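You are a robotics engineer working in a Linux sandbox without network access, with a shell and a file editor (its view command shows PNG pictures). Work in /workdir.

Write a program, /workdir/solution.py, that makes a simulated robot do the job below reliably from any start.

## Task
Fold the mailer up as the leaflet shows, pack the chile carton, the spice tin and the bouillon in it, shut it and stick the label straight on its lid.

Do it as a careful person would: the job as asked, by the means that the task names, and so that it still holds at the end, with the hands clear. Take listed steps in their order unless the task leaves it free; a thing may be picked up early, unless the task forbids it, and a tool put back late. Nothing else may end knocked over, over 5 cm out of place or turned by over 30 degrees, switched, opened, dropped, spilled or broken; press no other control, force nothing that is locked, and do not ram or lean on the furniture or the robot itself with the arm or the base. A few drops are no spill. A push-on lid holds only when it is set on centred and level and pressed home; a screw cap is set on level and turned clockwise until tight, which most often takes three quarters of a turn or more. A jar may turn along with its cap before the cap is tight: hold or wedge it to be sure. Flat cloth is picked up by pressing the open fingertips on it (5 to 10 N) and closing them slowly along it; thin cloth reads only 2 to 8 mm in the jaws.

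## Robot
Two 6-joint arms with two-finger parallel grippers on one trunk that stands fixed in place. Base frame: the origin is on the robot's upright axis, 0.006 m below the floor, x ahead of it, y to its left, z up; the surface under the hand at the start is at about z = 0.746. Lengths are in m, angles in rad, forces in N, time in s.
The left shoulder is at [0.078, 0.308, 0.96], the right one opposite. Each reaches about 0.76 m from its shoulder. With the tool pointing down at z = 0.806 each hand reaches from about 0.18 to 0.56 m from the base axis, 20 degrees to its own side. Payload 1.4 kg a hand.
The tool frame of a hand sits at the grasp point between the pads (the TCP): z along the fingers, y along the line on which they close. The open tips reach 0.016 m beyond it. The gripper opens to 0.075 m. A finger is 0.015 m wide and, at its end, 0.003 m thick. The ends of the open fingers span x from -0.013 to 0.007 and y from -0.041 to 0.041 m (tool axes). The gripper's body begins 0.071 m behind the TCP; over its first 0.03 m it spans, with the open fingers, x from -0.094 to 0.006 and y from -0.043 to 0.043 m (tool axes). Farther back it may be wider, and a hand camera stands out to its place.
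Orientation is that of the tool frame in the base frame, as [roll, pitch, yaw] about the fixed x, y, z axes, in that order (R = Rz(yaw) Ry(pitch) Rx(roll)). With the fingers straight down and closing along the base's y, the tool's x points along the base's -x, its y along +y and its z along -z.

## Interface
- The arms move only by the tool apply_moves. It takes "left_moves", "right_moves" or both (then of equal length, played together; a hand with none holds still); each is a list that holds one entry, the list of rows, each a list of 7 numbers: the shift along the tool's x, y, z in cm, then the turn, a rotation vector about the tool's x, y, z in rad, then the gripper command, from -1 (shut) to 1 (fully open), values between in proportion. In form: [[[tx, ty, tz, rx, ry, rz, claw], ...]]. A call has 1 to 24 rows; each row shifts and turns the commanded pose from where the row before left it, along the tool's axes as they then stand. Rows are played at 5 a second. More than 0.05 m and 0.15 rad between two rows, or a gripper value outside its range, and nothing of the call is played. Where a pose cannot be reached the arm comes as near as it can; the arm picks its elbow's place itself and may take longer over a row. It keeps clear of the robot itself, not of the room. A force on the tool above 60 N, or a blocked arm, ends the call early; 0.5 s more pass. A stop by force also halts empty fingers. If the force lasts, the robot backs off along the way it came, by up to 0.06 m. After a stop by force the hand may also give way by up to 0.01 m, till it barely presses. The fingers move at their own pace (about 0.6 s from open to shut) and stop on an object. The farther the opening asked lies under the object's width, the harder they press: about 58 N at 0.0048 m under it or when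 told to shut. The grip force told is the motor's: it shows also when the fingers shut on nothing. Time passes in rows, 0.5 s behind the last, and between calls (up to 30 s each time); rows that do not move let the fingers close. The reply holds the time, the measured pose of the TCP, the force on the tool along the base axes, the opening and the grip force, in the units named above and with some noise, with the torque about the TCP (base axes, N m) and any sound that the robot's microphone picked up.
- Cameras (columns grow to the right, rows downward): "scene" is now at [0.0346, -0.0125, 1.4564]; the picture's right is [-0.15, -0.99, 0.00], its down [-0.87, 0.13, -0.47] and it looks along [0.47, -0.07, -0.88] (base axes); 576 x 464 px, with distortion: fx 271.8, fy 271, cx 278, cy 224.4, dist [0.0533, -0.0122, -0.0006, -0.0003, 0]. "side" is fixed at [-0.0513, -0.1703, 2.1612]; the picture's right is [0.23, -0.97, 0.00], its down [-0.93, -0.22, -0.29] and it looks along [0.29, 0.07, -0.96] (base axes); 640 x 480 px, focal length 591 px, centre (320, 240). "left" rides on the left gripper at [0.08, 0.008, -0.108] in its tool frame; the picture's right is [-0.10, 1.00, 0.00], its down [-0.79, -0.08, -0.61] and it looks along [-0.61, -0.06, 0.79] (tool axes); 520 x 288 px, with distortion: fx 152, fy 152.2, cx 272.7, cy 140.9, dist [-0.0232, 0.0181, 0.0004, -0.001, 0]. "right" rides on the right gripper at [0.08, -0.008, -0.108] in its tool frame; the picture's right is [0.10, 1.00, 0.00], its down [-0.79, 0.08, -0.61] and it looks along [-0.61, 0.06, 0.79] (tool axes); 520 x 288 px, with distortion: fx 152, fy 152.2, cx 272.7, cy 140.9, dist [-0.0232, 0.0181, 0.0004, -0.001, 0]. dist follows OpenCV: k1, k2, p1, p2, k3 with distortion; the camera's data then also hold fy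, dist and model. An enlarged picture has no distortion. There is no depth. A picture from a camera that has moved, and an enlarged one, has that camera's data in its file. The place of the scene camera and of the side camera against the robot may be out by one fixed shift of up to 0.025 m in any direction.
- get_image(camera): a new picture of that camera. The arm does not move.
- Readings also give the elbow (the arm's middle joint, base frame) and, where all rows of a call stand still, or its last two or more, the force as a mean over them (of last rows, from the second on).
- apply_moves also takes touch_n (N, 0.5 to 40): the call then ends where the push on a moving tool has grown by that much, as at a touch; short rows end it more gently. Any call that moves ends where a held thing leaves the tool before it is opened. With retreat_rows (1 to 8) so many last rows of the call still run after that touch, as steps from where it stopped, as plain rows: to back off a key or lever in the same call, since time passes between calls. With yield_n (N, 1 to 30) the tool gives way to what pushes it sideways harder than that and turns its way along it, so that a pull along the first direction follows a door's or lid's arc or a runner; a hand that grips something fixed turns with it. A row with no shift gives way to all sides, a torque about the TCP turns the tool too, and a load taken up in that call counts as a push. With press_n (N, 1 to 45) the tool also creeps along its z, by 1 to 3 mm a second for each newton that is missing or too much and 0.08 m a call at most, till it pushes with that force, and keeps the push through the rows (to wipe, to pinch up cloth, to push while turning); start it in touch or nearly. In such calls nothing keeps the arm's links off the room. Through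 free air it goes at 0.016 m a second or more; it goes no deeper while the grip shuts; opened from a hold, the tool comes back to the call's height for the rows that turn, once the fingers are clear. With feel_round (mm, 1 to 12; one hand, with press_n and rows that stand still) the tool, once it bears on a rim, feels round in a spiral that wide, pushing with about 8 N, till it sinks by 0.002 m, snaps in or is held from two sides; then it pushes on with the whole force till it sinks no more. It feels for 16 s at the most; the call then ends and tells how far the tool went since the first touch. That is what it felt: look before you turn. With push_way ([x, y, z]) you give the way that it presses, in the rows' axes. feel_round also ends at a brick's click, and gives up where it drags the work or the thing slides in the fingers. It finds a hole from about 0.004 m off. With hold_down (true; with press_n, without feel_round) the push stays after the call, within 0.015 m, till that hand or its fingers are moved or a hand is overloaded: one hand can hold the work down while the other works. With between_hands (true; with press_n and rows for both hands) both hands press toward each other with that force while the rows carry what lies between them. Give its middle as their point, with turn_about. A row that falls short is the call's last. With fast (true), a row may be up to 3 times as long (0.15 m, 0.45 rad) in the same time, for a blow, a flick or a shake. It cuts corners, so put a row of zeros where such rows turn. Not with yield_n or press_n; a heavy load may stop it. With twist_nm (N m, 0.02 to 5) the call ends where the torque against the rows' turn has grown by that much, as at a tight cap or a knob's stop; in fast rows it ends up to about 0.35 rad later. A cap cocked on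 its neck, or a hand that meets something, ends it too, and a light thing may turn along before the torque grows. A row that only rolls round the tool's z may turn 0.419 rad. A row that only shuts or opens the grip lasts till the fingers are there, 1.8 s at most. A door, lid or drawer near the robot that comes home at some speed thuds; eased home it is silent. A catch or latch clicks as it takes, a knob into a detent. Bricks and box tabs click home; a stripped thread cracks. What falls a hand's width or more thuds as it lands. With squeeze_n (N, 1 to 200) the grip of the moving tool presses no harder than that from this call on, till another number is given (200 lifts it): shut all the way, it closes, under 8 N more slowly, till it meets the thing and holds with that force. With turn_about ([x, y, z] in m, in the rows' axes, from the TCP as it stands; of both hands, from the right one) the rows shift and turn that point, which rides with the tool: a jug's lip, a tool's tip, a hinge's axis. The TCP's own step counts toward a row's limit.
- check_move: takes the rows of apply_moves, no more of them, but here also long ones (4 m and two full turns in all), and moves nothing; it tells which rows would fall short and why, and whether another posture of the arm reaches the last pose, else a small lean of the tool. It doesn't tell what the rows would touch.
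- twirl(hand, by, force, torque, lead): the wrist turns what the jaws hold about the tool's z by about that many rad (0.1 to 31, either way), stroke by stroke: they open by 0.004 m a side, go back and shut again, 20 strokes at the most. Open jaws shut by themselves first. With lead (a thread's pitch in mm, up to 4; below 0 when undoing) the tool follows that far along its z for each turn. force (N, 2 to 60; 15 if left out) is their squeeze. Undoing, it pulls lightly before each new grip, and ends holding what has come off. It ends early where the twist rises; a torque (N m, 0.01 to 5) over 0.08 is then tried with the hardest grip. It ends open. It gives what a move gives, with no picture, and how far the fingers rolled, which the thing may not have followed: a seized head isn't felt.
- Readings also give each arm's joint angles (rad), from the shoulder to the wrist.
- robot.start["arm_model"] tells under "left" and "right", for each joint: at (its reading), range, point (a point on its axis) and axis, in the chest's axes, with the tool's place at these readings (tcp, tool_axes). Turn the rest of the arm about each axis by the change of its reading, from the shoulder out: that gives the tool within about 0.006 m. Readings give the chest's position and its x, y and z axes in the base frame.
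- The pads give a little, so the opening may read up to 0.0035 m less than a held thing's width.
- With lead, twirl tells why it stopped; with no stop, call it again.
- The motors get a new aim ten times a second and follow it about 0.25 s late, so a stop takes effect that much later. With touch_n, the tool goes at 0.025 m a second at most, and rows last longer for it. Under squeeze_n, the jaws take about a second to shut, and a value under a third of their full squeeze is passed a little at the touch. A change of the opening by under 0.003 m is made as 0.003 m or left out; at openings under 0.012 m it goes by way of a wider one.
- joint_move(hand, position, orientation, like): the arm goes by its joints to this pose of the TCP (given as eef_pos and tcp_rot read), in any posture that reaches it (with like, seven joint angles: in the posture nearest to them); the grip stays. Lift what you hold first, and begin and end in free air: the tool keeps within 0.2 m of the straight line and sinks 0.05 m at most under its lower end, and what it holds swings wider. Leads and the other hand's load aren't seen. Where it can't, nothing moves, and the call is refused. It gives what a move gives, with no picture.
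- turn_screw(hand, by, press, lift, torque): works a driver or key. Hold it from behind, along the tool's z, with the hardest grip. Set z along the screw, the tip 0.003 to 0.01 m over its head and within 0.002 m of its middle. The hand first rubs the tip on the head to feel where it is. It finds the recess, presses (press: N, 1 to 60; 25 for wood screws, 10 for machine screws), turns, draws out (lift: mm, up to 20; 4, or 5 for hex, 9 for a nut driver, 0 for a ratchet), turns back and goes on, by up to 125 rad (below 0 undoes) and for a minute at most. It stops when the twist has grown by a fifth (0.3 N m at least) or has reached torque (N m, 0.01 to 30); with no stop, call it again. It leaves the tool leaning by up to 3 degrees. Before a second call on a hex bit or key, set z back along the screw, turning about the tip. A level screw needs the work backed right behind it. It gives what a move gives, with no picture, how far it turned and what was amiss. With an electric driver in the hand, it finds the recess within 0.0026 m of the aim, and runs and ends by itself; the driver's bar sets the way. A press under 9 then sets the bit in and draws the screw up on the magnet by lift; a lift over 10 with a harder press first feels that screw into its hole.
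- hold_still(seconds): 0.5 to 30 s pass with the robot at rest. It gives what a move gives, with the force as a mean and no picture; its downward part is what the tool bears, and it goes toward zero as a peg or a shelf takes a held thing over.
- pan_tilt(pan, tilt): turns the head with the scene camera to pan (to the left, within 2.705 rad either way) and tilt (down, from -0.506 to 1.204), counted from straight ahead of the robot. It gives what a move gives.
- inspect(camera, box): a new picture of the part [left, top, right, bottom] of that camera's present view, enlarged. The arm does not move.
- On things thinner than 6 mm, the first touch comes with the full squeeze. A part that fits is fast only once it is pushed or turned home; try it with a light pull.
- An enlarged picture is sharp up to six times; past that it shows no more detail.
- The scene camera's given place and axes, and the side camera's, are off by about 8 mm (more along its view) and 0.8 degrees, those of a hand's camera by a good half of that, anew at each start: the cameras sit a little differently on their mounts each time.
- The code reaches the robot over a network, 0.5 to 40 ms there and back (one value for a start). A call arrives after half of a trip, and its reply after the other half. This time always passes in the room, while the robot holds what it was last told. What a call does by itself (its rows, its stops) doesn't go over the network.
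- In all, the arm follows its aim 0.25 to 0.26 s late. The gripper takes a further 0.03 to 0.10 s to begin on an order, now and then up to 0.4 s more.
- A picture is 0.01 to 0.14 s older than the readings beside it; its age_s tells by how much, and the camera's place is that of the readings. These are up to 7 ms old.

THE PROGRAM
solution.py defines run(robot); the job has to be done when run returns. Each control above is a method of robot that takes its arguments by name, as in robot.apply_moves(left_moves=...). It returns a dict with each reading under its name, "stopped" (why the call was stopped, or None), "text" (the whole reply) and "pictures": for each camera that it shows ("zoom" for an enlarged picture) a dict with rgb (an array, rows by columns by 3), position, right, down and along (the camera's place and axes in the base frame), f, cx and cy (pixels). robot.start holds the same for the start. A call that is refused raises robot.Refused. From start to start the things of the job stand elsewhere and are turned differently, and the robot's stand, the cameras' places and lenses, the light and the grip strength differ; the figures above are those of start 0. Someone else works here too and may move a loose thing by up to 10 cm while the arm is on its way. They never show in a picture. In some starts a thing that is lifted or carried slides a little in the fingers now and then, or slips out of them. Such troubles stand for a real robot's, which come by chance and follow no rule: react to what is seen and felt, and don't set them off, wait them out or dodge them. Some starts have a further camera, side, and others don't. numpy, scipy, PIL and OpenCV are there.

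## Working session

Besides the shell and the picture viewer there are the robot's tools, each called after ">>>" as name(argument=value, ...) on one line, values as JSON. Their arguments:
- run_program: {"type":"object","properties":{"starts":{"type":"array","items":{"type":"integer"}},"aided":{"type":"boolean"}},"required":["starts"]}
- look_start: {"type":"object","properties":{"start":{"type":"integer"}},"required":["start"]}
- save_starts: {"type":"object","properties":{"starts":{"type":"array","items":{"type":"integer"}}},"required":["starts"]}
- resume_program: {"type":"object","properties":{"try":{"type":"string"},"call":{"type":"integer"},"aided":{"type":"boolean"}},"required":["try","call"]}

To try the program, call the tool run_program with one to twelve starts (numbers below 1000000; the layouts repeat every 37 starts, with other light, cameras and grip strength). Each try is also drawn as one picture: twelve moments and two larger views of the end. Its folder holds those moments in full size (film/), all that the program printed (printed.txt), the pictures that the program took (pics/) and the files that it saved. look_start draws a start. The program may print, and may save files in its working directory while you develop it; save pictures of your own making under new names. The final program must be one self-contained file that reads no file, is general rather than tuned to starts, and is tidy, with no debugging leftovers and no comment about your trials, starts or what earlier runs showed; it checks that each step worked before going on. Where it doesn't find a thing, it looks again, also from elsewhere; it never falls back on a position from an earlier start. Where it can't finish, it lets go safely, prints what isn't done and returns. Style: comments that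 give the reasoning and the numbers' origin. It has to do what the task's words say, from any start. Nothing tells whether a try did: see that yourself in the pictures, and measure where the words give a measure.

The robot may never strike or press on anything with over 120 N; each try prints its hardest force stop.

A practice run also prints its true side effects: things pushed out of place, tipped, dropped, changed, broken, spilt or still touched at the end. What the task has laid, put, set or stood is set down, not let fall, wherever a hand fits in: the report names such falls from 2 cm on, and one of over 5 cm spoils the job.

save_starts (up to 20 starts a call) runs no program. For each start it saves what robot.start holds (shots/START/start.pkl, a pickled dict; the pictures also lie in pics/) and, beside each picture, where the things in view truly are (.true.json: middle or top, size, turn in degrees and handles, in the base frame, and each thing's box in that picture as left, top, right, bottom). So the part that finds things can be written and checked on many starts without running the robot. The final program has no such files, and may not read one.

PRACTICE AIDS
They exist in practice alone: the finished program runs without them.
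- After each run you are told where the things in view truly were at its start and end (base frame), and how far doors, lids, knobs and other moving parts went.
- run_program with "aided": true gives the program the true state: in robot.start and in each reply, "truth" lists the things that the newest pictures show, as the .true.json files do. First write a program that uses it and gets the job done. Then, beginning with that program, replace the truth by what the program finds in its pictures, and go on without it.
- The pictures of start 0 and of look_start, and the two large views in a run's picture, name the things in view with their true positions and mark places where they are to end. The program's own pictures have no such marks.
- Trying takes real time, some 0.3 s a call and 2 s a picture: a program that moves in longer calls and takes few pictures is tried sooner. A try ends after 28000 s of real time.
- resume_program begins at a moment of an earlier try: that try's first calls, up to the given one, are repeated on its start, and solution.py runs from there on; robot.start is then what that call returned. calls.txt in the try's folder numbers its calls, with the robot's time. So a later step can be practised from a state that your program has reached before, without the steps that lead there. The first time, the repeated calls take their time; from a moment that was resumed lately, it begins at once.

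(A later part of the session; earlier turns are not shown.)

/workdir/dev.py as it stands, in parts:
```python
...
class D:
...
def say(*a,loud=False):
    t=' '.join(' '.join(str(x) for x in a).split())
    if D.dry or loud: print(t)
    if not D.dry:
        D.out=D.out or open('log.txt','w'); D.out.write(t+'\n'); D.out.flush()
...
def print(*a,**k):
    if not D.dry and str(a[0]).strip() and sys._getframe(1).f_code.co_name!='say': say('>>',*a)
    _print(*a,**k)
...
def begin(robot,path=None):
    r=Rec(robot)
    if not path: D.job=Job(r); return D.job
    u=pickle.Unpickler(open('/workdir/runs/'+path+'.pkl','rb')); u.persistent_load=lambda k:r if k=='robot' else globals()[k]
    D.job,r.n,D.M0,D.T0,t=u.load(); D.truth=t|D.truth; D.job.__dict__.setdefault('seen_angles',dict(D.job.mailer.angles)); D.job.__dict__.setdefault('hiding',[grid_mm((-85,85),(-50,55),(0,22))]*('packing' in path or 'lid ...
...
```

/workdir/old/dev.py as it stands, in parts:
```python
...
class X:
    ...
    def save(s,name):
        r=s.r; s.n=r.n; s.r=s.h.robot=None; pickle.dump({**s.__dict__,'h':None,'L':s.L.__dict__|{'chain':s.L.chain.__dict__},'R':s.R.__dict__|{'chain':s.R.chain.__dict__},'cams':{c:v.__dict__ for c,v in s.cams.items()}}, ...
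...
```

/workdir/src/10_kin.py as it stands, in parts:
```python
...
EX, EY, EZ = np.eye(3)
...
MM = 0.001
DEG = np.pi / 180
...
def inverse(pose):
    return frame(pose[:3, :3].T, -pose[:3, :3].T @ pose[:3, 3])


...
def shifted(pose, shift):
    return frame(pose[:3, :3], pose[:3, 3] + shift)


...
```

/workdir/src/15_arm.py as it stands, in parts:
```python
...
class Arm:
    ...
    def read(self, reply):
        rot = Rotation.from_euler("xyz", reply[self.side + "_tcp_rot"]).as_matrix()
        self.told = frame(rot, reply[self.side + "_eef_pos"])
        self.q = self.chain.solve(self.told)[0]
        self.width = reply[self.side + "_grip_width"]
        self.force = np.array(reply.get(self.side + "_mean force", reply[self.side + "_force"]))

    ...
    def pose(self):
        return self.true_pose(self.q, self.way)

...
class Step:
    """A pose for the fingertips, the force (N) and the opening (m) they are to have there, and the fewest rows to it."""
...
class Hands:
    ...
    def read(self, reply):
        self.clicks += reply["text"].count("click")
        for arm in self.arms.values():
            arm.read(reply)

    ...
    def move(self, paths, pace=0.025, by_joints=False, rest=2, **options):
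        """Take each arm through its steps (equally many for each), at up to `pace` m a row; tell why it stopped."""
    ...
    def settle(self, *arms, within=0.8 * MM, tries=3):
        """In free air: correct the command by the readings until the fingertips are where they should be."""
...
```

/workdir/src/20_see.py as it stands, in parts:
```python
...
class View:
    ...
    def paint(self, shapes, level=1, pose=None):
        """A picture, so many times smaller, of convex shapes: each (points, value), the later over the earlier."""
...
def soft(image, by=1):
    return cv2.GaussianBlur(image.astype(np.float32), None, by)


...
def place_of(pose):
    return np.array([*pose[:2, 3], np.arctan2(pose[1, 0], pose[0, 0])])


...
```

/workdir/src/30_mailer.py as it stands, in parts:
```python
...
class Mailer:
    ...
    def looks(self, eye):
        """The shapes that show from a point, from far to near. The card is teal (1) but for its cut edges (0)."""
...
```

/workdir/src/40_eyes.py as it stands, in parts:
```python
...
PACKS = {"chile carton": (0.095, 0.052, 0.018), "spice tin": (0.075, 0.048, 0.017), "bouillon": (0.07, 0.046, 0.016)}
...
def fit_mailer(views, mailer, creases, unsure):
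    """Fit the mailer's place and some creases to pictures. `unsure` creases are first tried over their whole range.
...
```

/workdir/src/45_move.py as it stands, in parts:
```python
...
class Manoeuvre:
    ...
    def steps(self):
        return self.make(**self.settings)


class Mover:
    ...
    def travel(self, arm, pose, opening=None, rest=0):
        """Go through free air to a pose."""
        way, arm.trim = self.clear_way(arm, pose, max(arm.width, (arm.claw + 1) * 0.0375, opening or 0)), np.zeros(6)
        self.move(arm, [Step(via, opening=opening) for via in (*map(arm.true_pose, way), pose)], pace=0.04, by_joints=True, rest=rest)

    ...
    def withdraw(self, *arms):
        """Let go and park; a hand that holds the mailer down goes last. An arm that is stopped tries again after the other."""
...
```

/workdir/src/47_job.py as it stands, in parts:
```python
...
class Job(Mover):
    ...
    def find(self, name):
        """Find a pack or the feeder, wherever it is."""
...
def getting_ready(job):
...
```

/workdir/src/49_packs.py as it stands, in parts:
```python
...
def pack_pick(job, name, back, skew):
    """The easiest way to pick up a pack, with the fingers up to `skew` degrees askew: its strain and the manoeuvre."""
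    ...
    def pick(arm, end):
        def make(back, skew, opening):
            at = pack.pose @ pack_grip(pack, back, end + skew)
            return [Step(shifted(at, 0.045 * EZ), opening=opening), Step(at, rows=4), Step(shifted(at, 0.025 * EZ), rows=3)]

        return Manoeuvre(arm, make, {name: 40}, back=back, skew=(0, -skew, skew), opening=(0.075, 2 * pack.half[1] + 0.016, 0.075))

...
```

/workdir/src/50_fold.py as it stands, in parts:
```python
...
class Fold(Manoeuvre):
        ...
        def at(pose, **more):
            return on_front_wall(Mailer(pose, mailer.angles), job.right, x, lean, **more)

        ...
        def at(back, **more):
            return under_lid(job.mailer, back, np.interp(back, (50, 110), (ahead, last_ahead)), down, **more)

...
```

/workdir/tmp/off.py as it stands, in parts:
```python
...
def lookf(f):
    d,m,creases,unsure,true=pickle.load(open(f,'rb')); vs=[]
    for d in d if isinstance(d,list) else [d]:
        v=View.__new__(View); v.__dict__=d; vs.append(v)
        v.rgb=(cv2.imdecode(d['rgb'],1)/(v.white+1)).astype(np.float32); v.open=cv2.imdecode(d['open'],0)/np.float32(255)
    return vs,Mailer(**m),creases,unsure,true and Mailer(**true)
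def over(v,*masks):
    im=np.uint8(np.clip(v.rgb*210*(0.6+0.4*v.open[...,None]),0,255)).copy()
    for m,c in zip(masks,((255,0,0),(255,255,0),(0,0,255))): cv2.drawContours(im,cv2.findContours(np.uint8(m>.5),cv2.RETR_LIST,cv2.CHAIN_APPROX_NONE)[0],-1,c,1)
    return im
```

```bash
cd /workdir && sed -n 1,135p src/47_job.py; cat tmp/off.py; grep -E "^[0-9]+ look" runs/085_start2/log.txt | awk '{printf "%s:%s ", $1,$3}'
```

```text
# ---------------------------------------------- keeping track of the things

ROUGH_TABLE = 0.742     # from the robot's description, to about 0.01 m; the calibration measures it


class Job(Mover):
    """Moves the arms, and keeps up what is known of the mailer and of the things around it."""

    def __init__(self, robot):
        super().__init__(Hands(robot), Room(Mailer(frame(pos=ROUGH_TABLE * EZ)), ROUGH_TABLE))
        self.eyes = Eyes(self.hands, self.room)
        self.covered = set()        # creases that no longer show
        self.hiding = []            # the corners, in its frame, of things that lie in or on the mailer
        self.seen_angles = dict(self.mailer.angles)
        self.work_place = None      # the pose in which the blank is to be folded
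        self.random = np.random.default_rng(1)

    def lookouts(self):
        """Cameras to look with (None is the head's): as they stand, and then with each hand somewhere else."""
        yield from (None, self.left, self.right)
        for shift in ((0.02, 0.2, 0), (0.14, -0.04, 0), (-0.02, -0.1, 0.03)):
            for arm in (self.left, self.right):
                self.travel(arm, shifted(self.rest_pose(arm), np.multiply(shift, (1, arm.sign, 1))))
                yield from (None, arm)

    def recheck(self, name, camera=None, thing=None):
        """Look closely where a thing is thought to be, and tell whether it is there; None if that place is hidden."""
        new, thing = thing is not None, thing or self.room.things[name]
        least = 0.87 if name not in PACKS else 0.75 if new else 0.62
        view = self.eyes.view(camera, thing.corners(0.03), [name])
        if name in PACKS:
            shown, (match, pose) = share_shown(view, thing), fit_pack(view, name, thing)
        else:
            shown, (match, pose) = share_shown(view, thing.label()), fit_feeder(view, thing, new)
        found = bool(match > least) if shown > 0.6 else None
        if found:
            self.room.things[name] = type(thing)(pose, 2 * thing.half)
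        return found

    def has_moved(self, name, camera=None):
        before = self.room.things[name].corners()
        return self.recheck(name, camera) is False or np.abs(self.room.things[name].corners() - before).max() > 0.01

    def update(self, name):
        """Find a thing anew unless the first camera that shows its place shows it there."""
        sightings = (self.recheck(name, camera) for camera in (None, self.right, self.left))
        if name not in self.room.things or not next((found for found in sightings if found is not None), True):
            self.find(name)
            self.park(self.left, self.right)

    def find(self, name):
        """Find a pack or the feeder, wherever it is."""
        if name in self.room.things and any(self.recheck(name, camera) for camera in (None, self.right, self.left)):
            return
        for order in ((0, 1, 2), (0, 2, 1)):        # a pack that has slipped from the fingers may stand on edge
            for camera in self.lookouts():
                view, table = self.eyes.view(camera, wanted=[name]), self.room.table
                score, thing = seek_pack(view, table, name, np.take(PACKS[name], order)) if name in PACKS else seek_feeder(view, table)
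                if score > 0.25 and self.recheck(name, camera, thing) and (camera is None or self.recheck(name) is not False):
                    return
        raise Trouble(f"the {name} is not to be seen")

    def find_leaflet(self):
        """It only has to be kept clear of: if it does not show, it is not where the hands work."""
        sightings = []
        for camera in (None, self.right):
            view = self.eyes.view(camera, wanted=["leaflet"])
            view.open *= 1 - cv2.dilate(view.paint(self.mailer.looks(view.pose[:3, 3])), np.ones((9, 9)))
            sightings.append(seek_leaflet(view, self.room.table))
        score, leaflet = max(sightings, key=lambda sighting: sighting[0])
        if score > 0.33:
            self.room.things["leaflet"] = leaflet

    def look(self, expected={}):
        """Measure the mailer's place and creases. `expected` are the angles of those that were just worked.
        From above alone, heights are uncertain: so parked hands also look, from the sides."""
        mailer = self.mailer
        mailer.angles |= expected
        standing = {flap.name for flap in raised_flaps(mailer)} | set(expected)
        creases = [name for name in PANELS if name in standing - self.covered and "wall top" not in name]
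        unsure = [name for name in creases if name in expected or expected and "wing" in name]      # a touch will turn a wing
        cameras = [None] + [arm for arm in (self.left, self.right) if creases and self.parked(arm)]
        before = {name: self.seen_angles[name] for name in creases}
        for count, guess in enumerate(Mailer(mailer.pose, mailer.angles | angles) for angles in ({}, {}, before)):
            if count:
                guess.pose = seek_mailer(self.eyes.view(), guess, (place_of(guess.pose), (0.15, 0.15, 60 * DEG)))[1]
            space = around(np.vstack([guess.corners(), Mailer(guess.pose, guess.angles | before).corners()]), 0.03)
            views = [self.eyes.view(camera, space) for camera in cameras]
            for view in views:
                view.open *= 1 if view is views[0] else 0.6     # the hands' places are known less well
                for corners in self.hiding:
                    view.open *= 1 - view.paint([(carry(guess.pose, corners), 1)])
            match, seen = fit_mailer(views, guess, creases, unsure)
            if match > 0.85:
                mailer.pose, mailer.angles, self.seen_angles = seen.pose, seen.angles, dict(seen.angles)
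                return
        raise Trouble("the mailer does not look as it should")

    def look_if_still(self):
        """Look again once a hand has arrived: someone may have moved the mailer meanwhile."""
        before = self.mailer.pose
        self.look()
        if np.linalg.norm(place_of(inverse(before) @ self.mailer.pose) * (1, 1, 0.1)) > 0.012:
            raise Trouble("the mailer has moved")


def insist(job, what, done, act, creases=(), tries=3):
    """Do a step, and again as long as the pictures do not show it done. `creases` are those that it may move."""
    for _ in range(tries):
        if done():
            return
        try:
            act()
        except Trouble as trouble:
            print(f"While trying to {what}: {trouble}.")
        job.withdraw(job.left, job.right)
        job.look({name: job.mailer.angles[name] for name in creases})
    if not done():
        raise Trouble(f"could not {what}")


def survey(job):
    """Find everything roughly, with the hands out of the view."""
    job.hands.move({arm: Step(job.rest_pose(arm), opening=0) for arm in (job.left, job.right)}, pace=0.04, by_joints=True)
    job.hands.robot.pan_tilt(pan=0, tilt=1.05)
    job.wait(1)
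    for camera in job.lookouts():
        score, job.mailer.pose = seek_mailer(job.eyes.view(camera), job.mailer, ANYWHERE)
        if score > 0.65:
            break
    else:
        raise Trouble("the flat mailer is not to be seen")
    job.find_leaflet()
    job.find("label feeder")
    job.park(job.left, job.right)
import glob,os,json
os.chdir('/workdir'); os.environ['OMP_NUM_THREADS']=os.environ['OPENBLAS_NUM_THREADS']='1'
exec(compile(''.join(open(f).read() for f in sorted(glob.glob('src/[0-9]*.py'))+['dev.py']),'<src>','exec'))
D.dry=True; D.keep=False
def ck(path):
    u=pickle.Unpickler(open('runs/'+path+'.pkl','rb')); u.persistent_load=lambda k:type('R',(),{'n':0})() if k=='robot' else globals()[k]
    D.job,n,D.M0,D.T0,D.truth=u.load(); return D.job
def pic(f):
    d=json.load(open(f[:-4]+'.json')); d['rgb']=np.array(Image.open(f).convert('RGB')); return d
def lookf(f):
    d,m,creases,unsure,true=pickle.load(open(f,'rb')); vs=[]
    for d in d if isinstance(d,list) else [d]:
        v=View.__new__(View); v.__dict__=d; vs.append(v)
        v.rgb=(cv2.imdecode(d['rgb'],1)/(v.white+1)).astype(np.float32); v.open=cv2.imdecode(d['open'],0)/np.float32(255)
    return vs,Mailer(**m),creases,unsure,true and Mailer(**true)
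def over(v,*masks):
    im=np.uint8(np.clip(v.rgb*210*(0.6+0.4*v.open[...,None]),0,255)).copy()
    for m,c in zip(masks,((255,0,0),(255,255,0),(0,0,255))): cv2.drawContours(im,cv2.findContours(np.uint8(m>.5),cv2.RETR_LIST,cv2.CHAIN_APPROX_NONE)[0],-1,c,1)
    return im
245:0.98 291:0.98 297:0.98 307:0.98 318:0.99 348:0.99 358:0.99 364:0.99 378:0.98 398:0.98 414:0.98 429:0.99 461:0.91 605:0.94 669:0.93 683:0.96 699:0.92 721:0.92 735:0.96 750:0.92 755:0.97 765:0.90 772:0.88 781:0.88 792:0.90 800:0.98 810:0.98 819:0.98 831:0.84 835:0.87 843:0.98 855:0.85 859:0.85 862:0.85 884:0.79 887:0.78 890:0.54 897:0.77 901:0.78 905:0.80 
```

```bash
cd /workdir && cat src/30_mailer.py; for d in runs/085_start* runs/084_start*; do echo -n "${d#runs/}: "; grep -E "^[0-9]+ look" $d/log.txt | awk '{print $3}' | sort -n | head -4 | tr '\n' ' '; echo; done | paste - - -
```

```text
# ------------------------------------------------------- the mailer's panels

def oblong(x0, x1, y0, y1):
    return [(x0, y0), (x1, y0), (x1, y1), (x0, y1)]


def list_panels():
    """For each panel: its parent, a point on their crease, the way it lies from there, and its corners (flat, mm)."""
    panels = {
        "floor": (None, (0, 0), EX, oblong(-103.3, 103.3, -66.5, 66.5)),
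        "front wall": ("floor", (0, -66.5), -EY, oblong(-100, 100, -129.4, -66.5)),
        "back wall": ("floor", (0, 66.5), EY, oblong(-100, 100, 66.5, 129.5)),
        "lid": ("back wall", (0, 129.5), EY, oblong(-92, 92, 129.5, 259)),
        "tuck flap": ("lid", (0, 259), EY, [(-87, 259), (87, 259), (87, 299), (80.7, 310.7), (69, 316.9),
                                            (-69, 316.9), (-80.7, 310.7), (-87, 299)])}
    ear = np.array([(100, 70.5), (162.5, 70.5), (162.5, 111.8), (138, 124.8), (100, 127.4)])
    wing = [(92, 133.7), (104, 136), (115.7, 143.2), (131, 161.3), (146, 187), (146, 234.4), (92, 253)]
    for side, sign in (("left ", -1), ("right ", 1)):
        for name, parent, crease, corners in (
                ("front ear", "front wall", 100, ear * (1, -1)), ("back ear", "back wall", 100, ear),
                ("outer wall", "floor", 103.3, oblong(103.3, 166.3, -68, 68)),
                ("wall top", side + "outer wall", 166.3, oblong(166.3, 173.2, -63.7, 63.7)),
                ("inner wall", side + "wall top", 173.2, [(173.2, -63.4), (234.7, -60.5), (234.7, 60.5), (173.2, 63.4)]),
                ("lid wing", "lid", 92, wing)):
            panels[side + name] = (parent, (sign * crease, 0), sign * EX, np.multiply(corners, (sign, 1)))
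    return {name: (parent, np.append(crease, 0) * MM, np.cross(way, EZ), np.pad(corners, ((0, 0), (0, 1))) * MM)
            for name, (parent, crease, way, corners) in panels.items()}


PANELS = list_panels()
LEVERS = {"back wall": 0.25, "lid": 0.19}     # how far the card reaches from a crease, where that is much over 0.07 m


def panel_skin(name):
    """A panel's two faces, and its narrow sides: each with its outward normal and whether it is a crease."""
    corners = PANELS[name][3]
    creases = [panel[1:3] for other, panel in PANELS.items() if name in (other, panel[0]) and other != "floor"]
    sides = []
    for a, b in zip(corners, np.roll(corners, -1, axis=0)):
        normal = np.cross(b - a, EZ)
        creased = any(np.abs(np.cross([a, b] - point, axis)).max() < MM for point, axis in creases)
        sides.append((np.array([end + up * CARD * EZ for end in (a, b) for up in (-0.5, 0.5)]),
                      normal * np.sign(normal @ (a - corners.mean(0))), creased))
    return (corners - CARD / 2 * EZ, corners + CARD / 2 * EZ), sides


SKINS = {name: panel_skin(name) for name in PANELS}


@lru_cache(maxsize=512)
def folded_frames(angles):
    frames = {None: NO_MOVE}
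    for angle, (name, (parent, crease, axis, _)) in zip(angles, PANELS.items()):
        rot = turn(axis, angle * DEG)
        frames[name] = frames[parent] @ frame(rot, crease - rot @ crease)
    return frames


class Mailer:
    """Where the mailer is and how far each crease is folded (degrees)."""

    def __init__(self, pose, angles=None):
        self.pose = pose
        self.angles = dict.fromkeys(PANELS, 0.0) | (angles or {})

    def folded(self, folds=None):
        """For each panel, the pose that takes its flat coordinates to the mailer's, with some creases set otherwise."""
        return folded_frames(tuple((self.angles | (folds or {})).values()))

    def corners(self):
        return np.vstack([carry(self.pose @ self.folded()[name], panel[3]) for name, panel in PANELS.items()])

    def looks(self, eye):
        """The shapes that show from a point, from far to near. The card is teal (1) but for its cut edges (0)."""
        frames, layers = self.folded(), []
        for name, (faces, sides) in SKINS.items():
            pose = self.pose @ frames[name]
            seen_from = (eye - pose[:3, 3]) @ pose[:3, :3]
            shapes = [(side, int(creased)) for side, normal, creased in sides if normal @ (seen_from - side[0]) > 0]
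            shapes.append((faces[int(seen_from[2] > 0)], 1))
            layers.append((carry(pose, faces[0].mean(0))[2], [(carry(pose, points), value) for points, value in shapes]))
        return [shape for _, shapes in sorted(layers, key=lambda layer: layer[0]) for shape in shapes]

    def hand(self, at, rot, part=(0, 0, 0)):
        """The hand's pose with a part of it (mm from the middle of the tips) at a point (mm, the mailer's axes)."""
        return self.pose @ frame(rot, np.multiply(at, MM)) @ frame(pos=np.multiply(part, -MM))

    def way(self, vector):
        return self.pose[:3, :3] @ np.asarray(vector, float)


085_start2: 0.54 0.77 0.78 0.78 	085_start24: 0.96 0.97 0.98 0.98 	085_start25: 
085_start26: 0.92 0.96 0.97 0.98 	085_start28: 0.90 0.95 0.95 0.96 	085_start29: 0.90 0.95 0.97 0.98 
085_start30: 0.90 0.96 0.97 0.98 	085_start32: 0.89 0.96 0.97 0.97 	085_start33: 0.92 0.93 0.95 0.97 
085_start35: 0.90 0.93 0.95 0.97 	085_start36: 0.89 0.93 0.95 0.96 	085_start4: 0.97 0.98 0.98 0.98 
084_start12: 0.85 0.92 0.92 0.96 	084_start19: 0.88 0.96 0.97 0.97 	084_start2: 0.95 0.95 0.95 0.95 
084_start20: 0.90 0.96 0.97 0.97 	084_start24: 0.96 0.96 0.96 0.96 	084_start25: 0.97 0.97 0.97 0.98 
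084_start26: 0.93 0.95 0.96 0.96 	084_start27: 0.92 0.93 0.96 0.97 	084_start28: 0.97 0.97 0.98 0.98 
084_start33: 0.92 0.92 0.95 0.95 	084_start35: 0.92 0.95 0.97 0.98 	084_start9: 0.95 0.96 0.96 0.96 
```

```bash
cd /workdir && grep -n "def fit_mailer" -B32 -A40 src/25_blank.py | cut -d- -f2- | cut -c1-170; cat > tmp/t1.py <<'E'
exec(open('tmp/off.py').read())
ims=[]
for n in (897,843):
    vs,m,creases,unsure,true=lookf(f'runs/085_start2/look{n}.pkl')
    row=[]
    for v in vs:
        im=over(v,v.paint(true.looks(v.pose[:3,3])))
        row.append(cv2.resize(im,(480,400)))
    ims.append(np.hstack(row+[np.zeros((400,480,3),np.uint8)]*(3-len(row))))
Image.fromarray(np.vstack(ims)).save('tmp/o.png')
E
python3 tmp/t1.py
```

```text
(no output)
```

View /workdir/tmp/o.png

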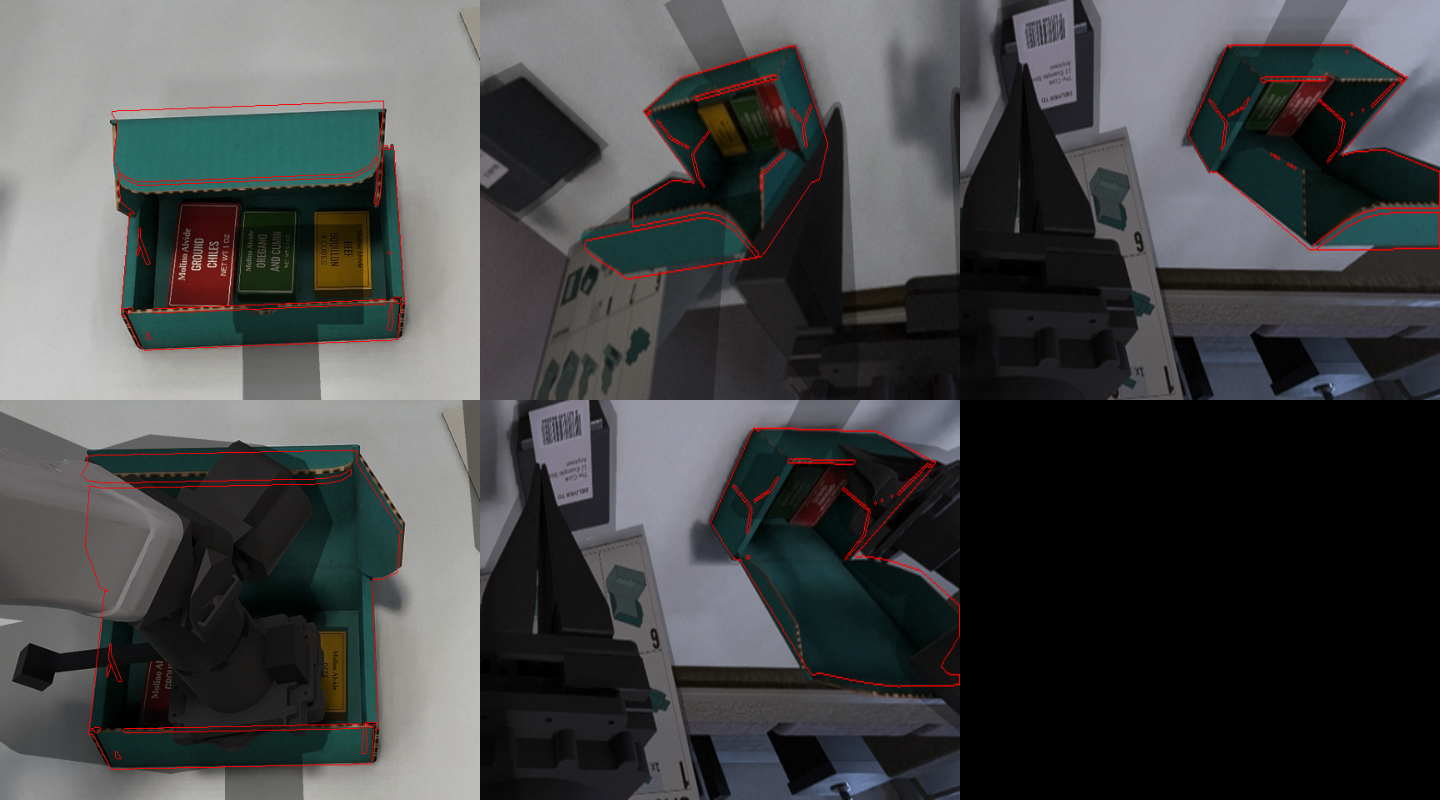

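```bash
cd /workdir && grep -n "def fit_mailer\|def teal\|def seek_mailer\|def fit_" src/*.py; f=$(grep -l "def fit_mailer" src/*.py); awk '/^def fit_mailer/,/^$/' $f; awk '/^def fit_mailer/{p=1} p{print; n++} n>45{exit}' $f | tail -40; grep -h "def tealness\|def teal" -A10 src/*.py; awk '/^def fit_shapes|^def fit\(/{p=1} p{print; n++} n>40{exit}' src/20_see.py
```

```text
src/20_see.py:87:def fit_pictures(targets, draw, steps, spreads, levels, start=None):
src/25_blank.py:96:def fit_errors(shots, mailer, tips):
src/40_eyes.py:68:def seek_mailer(view, mailer, region):
src/40_eyes.py:74:def fit_shape(view, target, pose, corners, free=(0, 1, 5)):
src/40_eyes.py:94:def fit_pack(view, name, pack, free=(0, 1, 5)):
src/40_eyes.py:99:def fit_feeder(view, feeder, new):
src/40_eyes.py:112:def fit_mailer(views, mailer, creases, unsure):
def fit_mailer(views, mailer, creases, unsure):
    """Fit the mailer's place and some creases to pictures. `unsure` creases are first tried over their whole range.
    Gives the likeness in the first picture, and a new Mailer."""
    def changed(changes):
        angles = dict(mailer.angles)
        for name, change in zip(creases, changes[3:]):
            # The two creases of a wall's top are only 7 mm apart, and share one angle.
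            for part in {name, name.replace("inner wall", "wall top")}:
                angles[part] += change
        return Mailer(mailer.pose @ on_table(*changes[:3]), angles)

            # The two creases of a wall's top are only 7 mm apart, and share one angle.
            for part in {name, name.replace("inner wall", "wall top")}:
                angles[part] += change
        return Mailer(mailer.pose @ on_table(*changes[:3]), angles)

    def draw(view, changes, level):
        return view.paint(changed(changes).looks(view.pose[:3, 3]), level)

    first, targets = views[0], {view: view.coloured("mailer") for view in views}
    steps = first.pixel_size(mailer.pose) / np.array([1, 1, 0.2] + [DEG * LEVERS.get(name, 0.07) for name in creases])
    spreads = np.array([0.005, 0.005, 0.03] + [2] * len(creases))
    changes, miss = fit_pictures(targets, draw, steps, spreads, (12, 6)), comparing(targets, draw, 3)
    for name in unsure:
        index = 3 + creases.index(name)
        tried = np.tile(changes, (55, 1))
        tried[:-1, index] = np.linspace(-40 if "ear" in name else -5, 115, 54) - mailer.angles[name]
        # Teal against teal shows little: then the expected angle wins.
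        changes = min(tried, key=lambda changes: np.sum(miss(changes) ** 2) * (1 + min(abs(changes[index]), 30) / 1500))
    changes = fit_pictures(targets, draw, steps, spreads, (6, 3, 2)[not unsure:], changes)
    return likeness(first, targets[first], draw(first, changes, 3), 3), changed(changes)


class Eyes:
    """Takes pictures, with the cameras' errors taken out and with what is in the way marked."""

    def __init__(self, hands, room):
        self.hands, self.room = hands, room
        self.fix = NO_MOVE      # takes the scene camera's told pose to its true one
        self.whole = {}         # each camera's first whole picture

    def camera_pose(self, arm):
        return arm.pose @ arm.mount @ small_pose(arm.errors[MOUNT_ERROR]) if arm else self.fix @ self.whole["scene"].told

    def view(self, arm=None, points=None, wanted=()):
        """A picture from a hand or else the head; with points, an enlarged one of the part that holds them."""
        camera = arm.side if arm else "scene"
        whole = self.whole.get(camera)
        if points is None:
            picture = self.hands.robot.get_image(camera=camera)["pictures"][camera]
        else:
```

```bash
cd /workdir && grep -n "def coloured" -B2 -A16 src/20_see.py | cut -d- -f2-; sed -n 68,112p src/20_see.py; sed -n 1,22p src/20_see.py
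```

```text
        return cv2.remap(self.rgb if image is None else image, pixels[..., 0], pixels[..., 1], cv2.INTER_LINEAR)

51:    def coloured(self, name):
        """About how much of each pixel has a thing's colour."""
        hue, spread, usual = COLOURS[name]
        hues, saturation, light = cv2.split(cv2.cvtColor(cv2.GaussianBlur(self.rgb, None, 0.6), cv2.COLOR_RGB2HSV))
        saturation *= light / (light + 0.04)        # in the dark it is only noise
        return np.clip((saturation / usual - 0.24) / 0.34, 0, 1) * (np.abs(wrap(hues - hue, 360)) < spread)

    def shrunk(self, image, level):
        return cv2.resize(image, tuple(self.size // level), interpolation=cv2.INTER_AREA)

    def paint(self, shapes, level=1, pose=None):
        """A picture, so many times smaller, of convex shapes: each (points, value), the later over the earlier."""
        size = self.size // level * min(2 * level, 6)
        pixels = (self.project(np.vstack([points for points, _ in shapes]), pose) + 0.5) * size / self.size - 0.5
        corners, first, image = np.int32(16 * pixels), 0, np.zeros(size[::-1], np.uint8)
        for points, value in shapes:
            cv2.fillConvexPoly(image, cv2.convexHull(corners[first:first + len(points)]), 255 * value, shift=4)
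            first += len(points)
        return self.shrunk(image, level) * np.float32(1 / 255)


def soft(image, by=1):
    return cv2.GaussianBlur(image.astype(np.float32), None, by)


def filled(image, width):
    """A mask with its gaps (print, mostly) closed."""
    return cv2.morphologyEx(image, cv2.MORPH_CLOSE, cv2.getStructuringElement(cv2.MORPH_ELLIPSE, (width, width)))


def comparing(targets, draw, level):
    """A function that tells how the pictures draw(view, changes, level) differ from the views' target pictures."""
    shrunk = [(view, view.shrunk(view.open, level), view.shrunk(target * view.open, level)) for view, target in targets.items()]
    return lambda changes: np.concatenate([soft(wanted - weight * draw(view, changes, level)).ravel() for view, weight, wanted in shrunk])


def fit_pictures(targets, draw, steps, spreads, levels, start=None):
    """The changes with which the drawn pictures are most like the targets: Gauss-Newton, from coarse to fine.

    `steps` are changes that move an edge by about a pixel, `spreads` how large the changes are expected to be."""
    start = np.zeros(len(steps)) if start is None else start
    changes, firmness = start.copy(), 1 / np.square(spreads)
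    for level in levels:
        miss, nudges = comparing(targets, draw, level), np.diag(steps) * level
        slopes = np.array([(miss(changes - nudge) - miss(changes + nudge)) / np.float32(2 * nudge.sum()) for nudge in nudges])
        normal = slopes @ slopes.T + np.diag(firmness)
        for _ in range(3):
            change = np.linalg.solve(normal + np.diag(0.3 / nudges.sum(0) ** 2), slopes @ miss(changes) - firmness * (changes - start))
            changes += np.clip(change, -2 * nudges.sum(0), 2 * nudges.sum(0))
    return changes


def likeness(view, target, drawn, level):
    """How much a drawn shape and the target have in common where the view is open, 0 to 1."""
    wanted, drawn = view.shrunk(target * view.open, level), drawn * view.shrunk(view.open, level)
    return np.minimum(wanted, drawn).sum() / (np.maximum(wanted, drawn).sum() + 1)


def on_table(x, y, yaw, z=0):
    return frame(turn(EZ, yaw), (x, y, z))


# ------------------------------------------------------------------ pictures

# Hue and its spread (degrees) and the usual saturation of the coloured things.
COLOURS = {"mailer": (184, 34, 0.53), "chile carton": (4, 22, 0.62), "spice tin": (108, 34, 0.4), "bouillon": (46, 18, 0.75)}


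class View:
    """A picture with its camera. `pose` may be replaced by a better one than the camera told."""

    def __init__(self, picture, white=None):
        # The brightest tenth of a picture is the pale table top: scaling that to 1 takes out exposure and colour cast.
        colours = picture["rgb"][::3, ::3].reshape(-1, 3).astype(float)
        self.white = np.median(colours[colours.sum(1) >= np.percentile(colours.sum(1), 90)], axis=0) if white is None else white
        self.rgb = (picture["rgb"] / (self.white + 1)).astype(np.float32)
        axes = np.column_stack([picture[key] for key in ("right", "down", "along")])
        self.told = frame(Rotation.from_matrix(axes).as_matrix(), picture["position"])
        self.pose = self.told
        self.focal = np.array([picture["f"], picture.get("fy", picture["f"])])
        self.centre = np.array([picture["cx"], picture["cy"]]) - 0.5     # pixel centres lie at halves
        self.dist = np.array(picture.get("dist", np.zeros(5)), float)
        self.size = np.array(self.rgb.shape[1::-1])
        self.open = np.ones(self.rgb.shape[:2], np.float32)      # 0 where something is in the way
```

```bash
cd /workdir && nproc; ls runs/08[45]_start*/look*.pkl | wc -l; cat > tmp/t2.py <<'E'
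exec(open('tmp/off.py').read())
from multiprocessing import Pool
def one(f):
    out=[]
    for var in (0,1):
        vs,m,creases,unsure,true=lookf(f)
        if var:
            for v in vs: v.open=v.open*np.clip(soft(v.rgb.max(-1),2)/0.04-1.25,0,1)
        match,seen=fit_mailer(vs,m,creases,unsure)
        d=place_of(inverse(true.pose)@seen.pose)
        ea=max([abs(seen.angles[c]-true.angles[c]) for c in creases if 'inner' not in c]+[0])
        out.append((match,np.hypot(*d[:2])*1000,abs(d[2])/DEG,ea))
    return out
fs=sorted(glob.glob('runs/08[45]_start*/look*.pkl'))
fs=[f for i,f in enumerate(fs) if '085_start2/' in f and int(f.split('look')[1][:-4])>740 or i%4==0]
r=np.array(Pool(os.cpu_count()).map(one,fs))
np.set_printoptions(precision=2,suppress=True)
for v in (0,1): print(v,'match pct',np.percentile(r[:,v,0],(0,2,5,20,50)),'pos',np.percentile(r[:,v,1],(50,90,98)),'yaw',np.percentile(r[:,v,2],(50,90,98)),'ang',np.percentile(r[:,v,3],(50,80,90,98)))
for f,x in zip(fs,r):
    if x[:,0].min()<0.88 or abs(x[0,3]-x[1,3])>4: print(f[5:],x[0],x[1])
E
time python3 tmp/t2.py
```

```text
2
1315multiprocessing.pool.RemoteTraceback: 
"""
Traceback (most recent call last):
  File "/workdir/tmp/t2.py", line 9, in one
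    match,seen=fit_mailer(vs,m,creases,unsure)
               ~~~~~~~~~~^^^^^^^^^^^^^^^^^^^^^
AttributeError: 'NoneType' object has no attribute 'hands'
"""

The above exception was the direct cause of the following exception:

Traceback (most recent call last):
  File "/workdir/tmp/t2.py", line 16, in <module>
    r=np.array(Pool(os.cpu_count()).map(one,fs))
               ~~~~~~~~~~~~~~~~~~~~~~~~^^^^^^^^
AttributeError: 'NoneType' object has no attribute 'hands'

real	0m4.062s
user	0m6.459s
sys	0m0.217s
```

```bash
cd /workdir && cat dev.py | cut -c1-220
```

```text
# ---------------------------------------------------------------- dev helpers
import pickle, os, time, sys, io, traceback
from PIL import Image
cv2.setNumThreads(1)
np.set_printoptions(precision=4, suppress=True, linewidth=170)
class D:
    job=None; T0=None; M0=None; k=0; out=None; truth={}; seen={}; dry=False; use_truth=False; quiet=False; keep=True; t0=time.process_time()
def say(*a,loud=False):
    t=' '.join(' '.join(str(x) for x in a).split())
    if D.dry or loud: print(t)
    if not D.dry:
        D.out=D.out or open('log.txt','w'); D.out.write(t+'\n'); D.out.flush()
def extra(r): return [l for l in r['text'].split('\n') if l and not l.startswith(('time:','left_','right_','chest ','head pan','stops so far')) and 'joints allow' not in l]
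class Rec:
    def __init__(s, robot, n=0):
        s.r = robot; s.start = robot.start; s.Refused = robot.Refused; s.n = n; s.last = robot.start; s.note(s.start)
    def note(s,r):
        if 'time' in r: s.time=r['time']
        for t in r.get('truth',()): D.truth[t['name']]=t|{'n':s.n}
    def __getattr__(s, name):
        def f(**k):
            try: r = getattr(s.r, name)(**k)
            except s.Refused as e: say('!! refused',s.n,name,e); raise
            if name=='check_move': return r
            s.n += 1; s.last = r; s.note(r); e=extra(r)
            if e and name not in ('get_image','inspect','pan_tilt'): say('!!',s.n,where(),*e)
            return r
        return f
def where():
    f=sys._getframe(1)
    while f and ('job' not in f.f_locals or f.f_code.co_name[0]=='<'): f=f.f_back
    return f.f_code.co_name if f else ''
SHORT={'front wall':'F','back wall':'B','lid':'lid','tuck flap':'tuck'}
for _s in SIDES:
    for _a,_b in (('front ear','fe'),('back ear','be'),('outer wall','o'),('wall top','t'),('inner wall','i'),('lid wing','w')): SHORT[_s+' '+_a]=_s[0].upper()+_b
def read_pose(r,s): return frame(Rotation.from_euler('xyz',r[s+'_tcp_rot']).as_matrix(), r[s+'_eef_pos'])
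def ints(v,k=1): return ','.join(str(int(round(x*k))) for x in v)
def changed(k,v):
    if isinstance(v,str) and D.seen.get(k)==v or not isinstance(v,str) and abs(D.seen.get(k,0)-v)<(1 if abs(v)<4 else 2.5): return False
    D.seen[k]=v; return True
def tru():
    t=D.truth; out=[]
    for n in ('mailer',*PACKS,'label','label feeder'):
        if n in t:
            m=t[n]; M=f"{n.split()[-1][:3].upper()}{ints(m['centre'],1000)}/{m['yaw']:.0f}/{m['tilt']}"
            if changed(n,M): out.append(M)
    return ' '.join(out+[f"{b}{t['mailer '+a]['now']:.{int(abs(t['mailer '+a]['now'])<4)}f}" for a,b in SHORT.items() if 'mailer '+a in t and changed(b,t['mailer '+a]['now'])])
def TM():
    t=D.truth; c=np.array(t['mailer']['centre']); a=[t['mailer']['yaw']*DEG]
    for n,o in (('right outer wall',0),('left outer wall',np.pi),('back wall',-np.pi/2),('front wall',np.pi/2)):
        if t.get('mailer '+n,{}).get('n')==t['mailer']['n']: d=t['mailer '+n]['pivot']-c; a.append(a[0]+wrap(np.arctan2(d[1],d[0])+o-a[0]))
    return frame(turn(EZ,np.mean(a)),c)
def true_pose(n):
    t=D.truth[n]; return D.M0@inverse(D.T0)@(TM() if n=='mailer' else frame(turn(EZ,t['yaw']*DEG),t['centre']))
def show(tag,arms):
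    j=D.job; M=j.mailer.pose; f=lambda T:carry(inverse(M),T[:3,3])*1000; r=j.hands.robot
    say(r.n,tag,*[f"{a.side[0]}{ints(f(a.goal))} e{ints(f(a.pose)-f(a.goal))} f{ints(a.force@M[:3,:3])}"+(f" w{a.width*1000:.1f}/{r.last[a.side+'_grip_force']:.0f}" if a.width>.001 and r.last.get(a.side+'_grip_force',0)>
def save_pic(rgb,name=None):
    im=np.ascontiguousarray(rgb); n=D.job.hands.robot.n; cv2.putText(im,str(n),(5,25),0,.8,(255,255,0),2); D.k+=1; Image.fromarray(im).save(name or f's{D.k:02d}.png')
def snap(arm=None,at=(0,20,30),w=260):
    j=D.job; v=j.eyes.view(arm,None if arm and w==260 else carry(j.mailer.pose,np.array(at)*MM)+w*MM*BALL); save_pic(np.uint8(np.clip(v.rgb*220,0,255)))
def hook(owner,name):
    def deco(f):
        old=getattr(owner,name) if owner else globals()[name]; g=lambda *a,**k:f(old,*a,**k)
        setattr(owner,name,g) if owner else globals().__setitem__(name,g)
    return deco
@hook(Hands,'move')
def _(old,s,paths,**k):
    st=old(s,paths,**k)
    if not D.dry and (st or not k.get('by_joints')): show(where(),paths)
    elif not D.dry and (t:=tru()): say(s.robot.n,where(),'travel |',t)
    return st
@hook(Mover,'plan')
def _(old,s,m,beside=None):
    t=time.process_time(); c=old(s,m,beside)
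    if m.free and c>8 and (D.dry or not D.quiet): say('plan',m.arm.side[0],getattr(m.make,'func',m.make).__qualname__.replace('.<locals>.make',''),' '.join(f'{k}={v:.2g}' if abs(v)<1 else f'{k}={v:.0f}' for k,v in m.sett
    return c
@hook(Mover,'easiest')
def _(old,s,ms):
    D.quiet=True; c,m=old(s,ms); D.quiet=False
    if not D.dry and c>5: say('easiest',m.arm.side[0],getattr(m.make,'func',m.make).__qualname__.split('.')[0],ints(m.settings.values()),*[f'{SHORT.get(k,k)}:{v:.0f}' for k,v in s.strains(m.arm,m.steps(),m.touch).items()
    return c,m
@hook(None,'choose_work_place')
def _(old,*a): T=old(*a); t=ints(place_of(T)*(100,100,1/DEG)); changed('place',t) and say('place',t); return T
_print=print
def print(*a,**k):
    if not D.dry and str(a[0]).strip() and sys._getframe(1).f_code.co_name!='say': say('>>',*a)
    _print(*a,**k)
@hook(Mover,'clear_way')
def _(old,s,arm,pose,o):
    w=old(s,arm,pose,o); S=s.way_strains(arm,[arm.aim,*w,arm.roughly(pose)[0]],o)
    if S.max()>max(S[0],S[-1])+5 or S.max()>30: say('travel strain',where(),arm.side[0],ints([S[0],S.max(),S[-1]]),*[f'{SHORT.get(k,k)}:{v:.0f}' for k,v in s.strains(arm,[Step(pose,opening=o)]).items() if v>9])
    return w
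D.lags={}
@hook(Mover,'travel')
def _(old,s,arm,*a,**k):
    old(s,arm,*a,**k)
    if k.get('rest',0)>=2 and not D.dry: D.lags.setdefault(arm.side,[]).append((arm.chain.solve(arm.command)[0]-arm.q,arm.way,arm.q,arm.weight_torques(arm.q))); pickle.dump(D.lags,open('lags.pkl','wb'))
@hook(Job,'recheck')
def _(old,s,name,camera=None,*a,**k):
    ok=old(s,name,camera,*a,**k); e=''
    if ok and name in D.truth and D.M0 is not None: T=s.room.things[name].pose; G=inverse(true_pose(name))@T; e=f'err {ints(G[:3,3],1000)}/{wrap(place_of(G)[2]/DEG,180):.0f}'
    if not D.dry: say(s.hands.robot.n,'recheck',name,camera and camera.side,ok,f'{D.match:.2f}',e)
    return ok
@hook(None,'likeness')
def _(old,*a): D.match=old(*a); return D.match
@hook(None,'seek_leaflet')
def _(old,*a): r=old(*a); say('leaflet',f'{r[0]:.2f}',ints(r[1].pose[:3,3],1000)); return r
@hook(None,'fit_errors')
def _(old,shots,*a):
    M=old(shots,*a); say('calibrated on',len(shots),'shots')
    if 'mailer' in D.truth: D.M0,D.T0=M,TM(); say('gauge',ints(place_of(inverse(D.T0)@M)*(1000,1000,1/DEG)),round((M-D.T0)[2,3]*1000))
    return M
@hook(None,'fit_mailer')
def _(old,views,mailer,creases,unsure):
    t=time.process_time(); match,seen=old(views,mailer,creases,unsure); n=D.job.hands.robot.n; e=[]; true=None
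    if D.M0 is not None and D.job.room.slack==0 and D.truth['mailer']['n']>n-len(views):
        true=Mailer(true_pose('mailer'),{k:D.truth['mailer '+k]['now'] for k in SHORT if 'mailer '+k in D.truth}); g=place_of(inverse(true.pose)@seen.pose)*(1000,1000,1/DEG)
        if np.abs(g*(1,1,3)).max()>1.5: e.append(f'{g[0]:.1f},{g[1]:.1f}/{g[2]:.1f}')
        tot=lambda m,k:m.angles[k]+m.angles[k.replace('inner wall','wall top')]*('inner' in k)
        e+=[f'{SHORT[k]}{tot(true,k):.0f}{tot(seen,k)-tot(true,k):+.0f}' for k in creases if abs(tot(seen,k)-tot(true,k))>(2 if 'wall' in k else 4)]
    if e or match<.93: say(n,'look',f'{match:.2f}',*e)
    if true is None: say(n,'seen',f'{match:.2f}',ints(place_of(seen.pose)*(1000,1000,1/DEG)),*[f'{SHORT[k]}{seen.angles[k]:.0f}' for k in creases if changed('s'+k,seen.angles[k])])
    if D.keep:
        d=[dict(view.__dict__,rgb=cv2.imencode('.png',np.uint8(np.round(view.rgb*(view.white+1))))[1],open=cv2.imencode('.png',np.uint8(view.open*255))[1]) for view in views]
        pickle.dump((d,mailer.__dict__,creases,unsure,true and true.__dict__),open(f'look{n:03d}.pkl','wb'))
    if D.use_truth and true:
        for k in SIDES: true.angles[k+' wall top']=true.angles[k+' inner wall']=(true.angles[k+' wall top']+true.angles[k+' inner wall'])/2
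        return 1,true
    return match,seen
class _P(pickle.Pickler):
    def persistent_id(s,o):
        if isinstance(o,Rec): return 'robot'
        if isinstance(o,type) and globals().get(o.__name__) is o and o is not Rotation: return o.__name__
def checkpoint(name):
    j=D.job; r=j.hands.robot
    for v in j.eyes.whole.values(): v.rgb=v.open=None
    if not D.dry: _P(open(name+'.pkl','wb')).dump((j,r.n,D.M0,D.T0,D.truth))
    say(f'== {name} call {r.n} t{r.time:.0f} cpu{time.process_time()-D.t0:.0f}')
def begin(robot,path=None):
    r=Rec(robot)
    if not path: D.job=Job(r); return D.job
    u=pickle.Unpickler(open('/workdir/runs/'+path+'.pkl','rb')); u.persistent_load=lambda k:r if k=='robot' else globals()[k]
    D.job,r.n,D.M0,D.T0,t=u.load(); D.truth=t|D.truth; D.job.__dict__.setdefault('seen_angles',dict(D.job.mailer.angles)); D.job.__dict__.setdefault('hiding',[grid_mm((-85,85),(-50,55),(0,22))]*('packing' in path or 'lid
def phases(job,*fs):
    try:
        for f in fs: f(job); checkpoint(f.__name__)
    except Exception: say('FAIL',repr(sys.exc_info()[1]),*[f'{f.name}:{f.lineno}' for f in traceback.extract_tb(sys.exc_info()[2]) if f.name[0] not in '_<'][-5:])
    try: snap()
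    except Exception: pass
    print(' '*3000)
def sync(j):
    j.mailer.pose=true_pose('mailer'); j.mailer.angles|={k:D.truth['mailer '+k]['now'] for k in SHORT if 'mailer '+k in D.truth}; j.seen_angles=dict(j.mailer.angles)
def jump(robot,path,n):
    j=begin(robot,path); j.hands.robot.n=n; j.hands.robot.note(robot.start); j.hands.read(robot.start)
    for a in (j.left,j.right): a.claw=claw_for(a.width); j.hands.restate(a)
    for c in (None,j.left,j.right): j.eyes.view(c)
    sync(j)
    for k in PACKS: j.room.things[k]=Block(true_pose(k),PACKS[k])
    if j.work_place is None: j.work_place=j.mailer.pose
    return j
def A(k): return D.truth['mailer '+k]['now']
```

```bash
cd /workdir && cat >> tmp/off.py <<'E'
def raw(f): return next(c.cell_contents for c in f.__closure__ if c.cell_contents.__name__!='_')
E
sed -i 's/match,seen=fit_mailer(/match,seen=raw(fit_mailer)(/' tmp/t2.py; time timeout 560 python3 tmp/t2.py
```

```text
multiprocessing.pool.RemoteTraceback: 
"""
Traceback (most recent call last):
  File "/workdir/tmp/t2.py", line 10, in one
    d=place_of(inverse(true.pose)@seen.pose)
                       ^^^^^^^^^
AttributeError: 'NoneType' object has no attribute 'pose'
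"""

The above exception was the direct cause of the following exception:

Traceback (most recent call last):
  File "/workdir/tmp/t2.py", line 16, in <module>
    r=np.array(Pool(os.cpu_count()).map(one,fs))
               ~~~~~~~~~~~~~~~~~~~~~~~~^^^^^^^^
AttributeError: 'NoneType' object has no attribute 'pose'

real	2m34.080s
user	4m48.205s
sys	0m0.856s
```

```bash
cd /workdir && sed -i 's/^fs=\[f for i,f in enumerate(fs) if \(.*\)\]$/fs=[f for i,f in enumerate(fs) if (\1) and pickle.load(open(f,"rb"))[4]]/; s/i%4==0/i%6==0/; s/Pool(os.cpu_count())/Pool(1)/' tmp/t2.py && (nohup python3 tmp/t2.py > tmp/t2.out 2>&1 &) ; cat > exp/grip.py <<'E'
def run(robot):
    j=begin(robot); r=j.hands.robot
    def op(a,w,rows=4,**k):
        j.hands.move({a:[Step(a.goal,opening=w*MM),Step(a.goal,rows=rows)]},**k); return f"{w:.1f}>{a.width*1000:.1f}/{r.last[a.side+'_grip_force']:.0f}"
    for a in (j.left,j.right): say(a.side,*[op(a,w) for w in (60,50,44,38,30,38,50,60,75)],'|',*[op(a,w,squeeze_n=6.5) for w in (57,50,75,44)],loud=True)
    for a in (j.left,j.right): op(a,75,squeeze_n=200)
    getting_ready(j)
    for name in ('chile carton','bouillon'):
        j.find(name); s,pick=pack_pick(j,name,(15,-30,45),10); a=pick.arm; above,at,lifted=pick.steps(); W=PACKS[name][1]*1000
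        if s>12: continue
        j.travel(a,above.pose,above.opening,rest=2); j.move(a,[Step(shifted(at.pose,0.02*EZ),rows=2)]); j.hands.settle(a,within=2*MM); j.move(a,[at])
        out=[]
        for under,f in ((1,6.5),(1,12),(2,6.5),(2,12),(2,12),(3,6.5),(3,12)):
            out.append(op(a,W+6,squeeze_n=f)); off=a.width*1000-W-6
            out.append(op(a,W-under-off,rows=8)+f'@{f}'); j.move(a,[lifted]); out.append(f"z{D.truth[name]['centre'][2]*1000:.0f} ;"); j.move(a,[at]); op(a,W+14)
        say(name,a.side,*out,loud=True); j.withdraw(a)
E
./mk exp/grip.py
```

```text
(no output)
```

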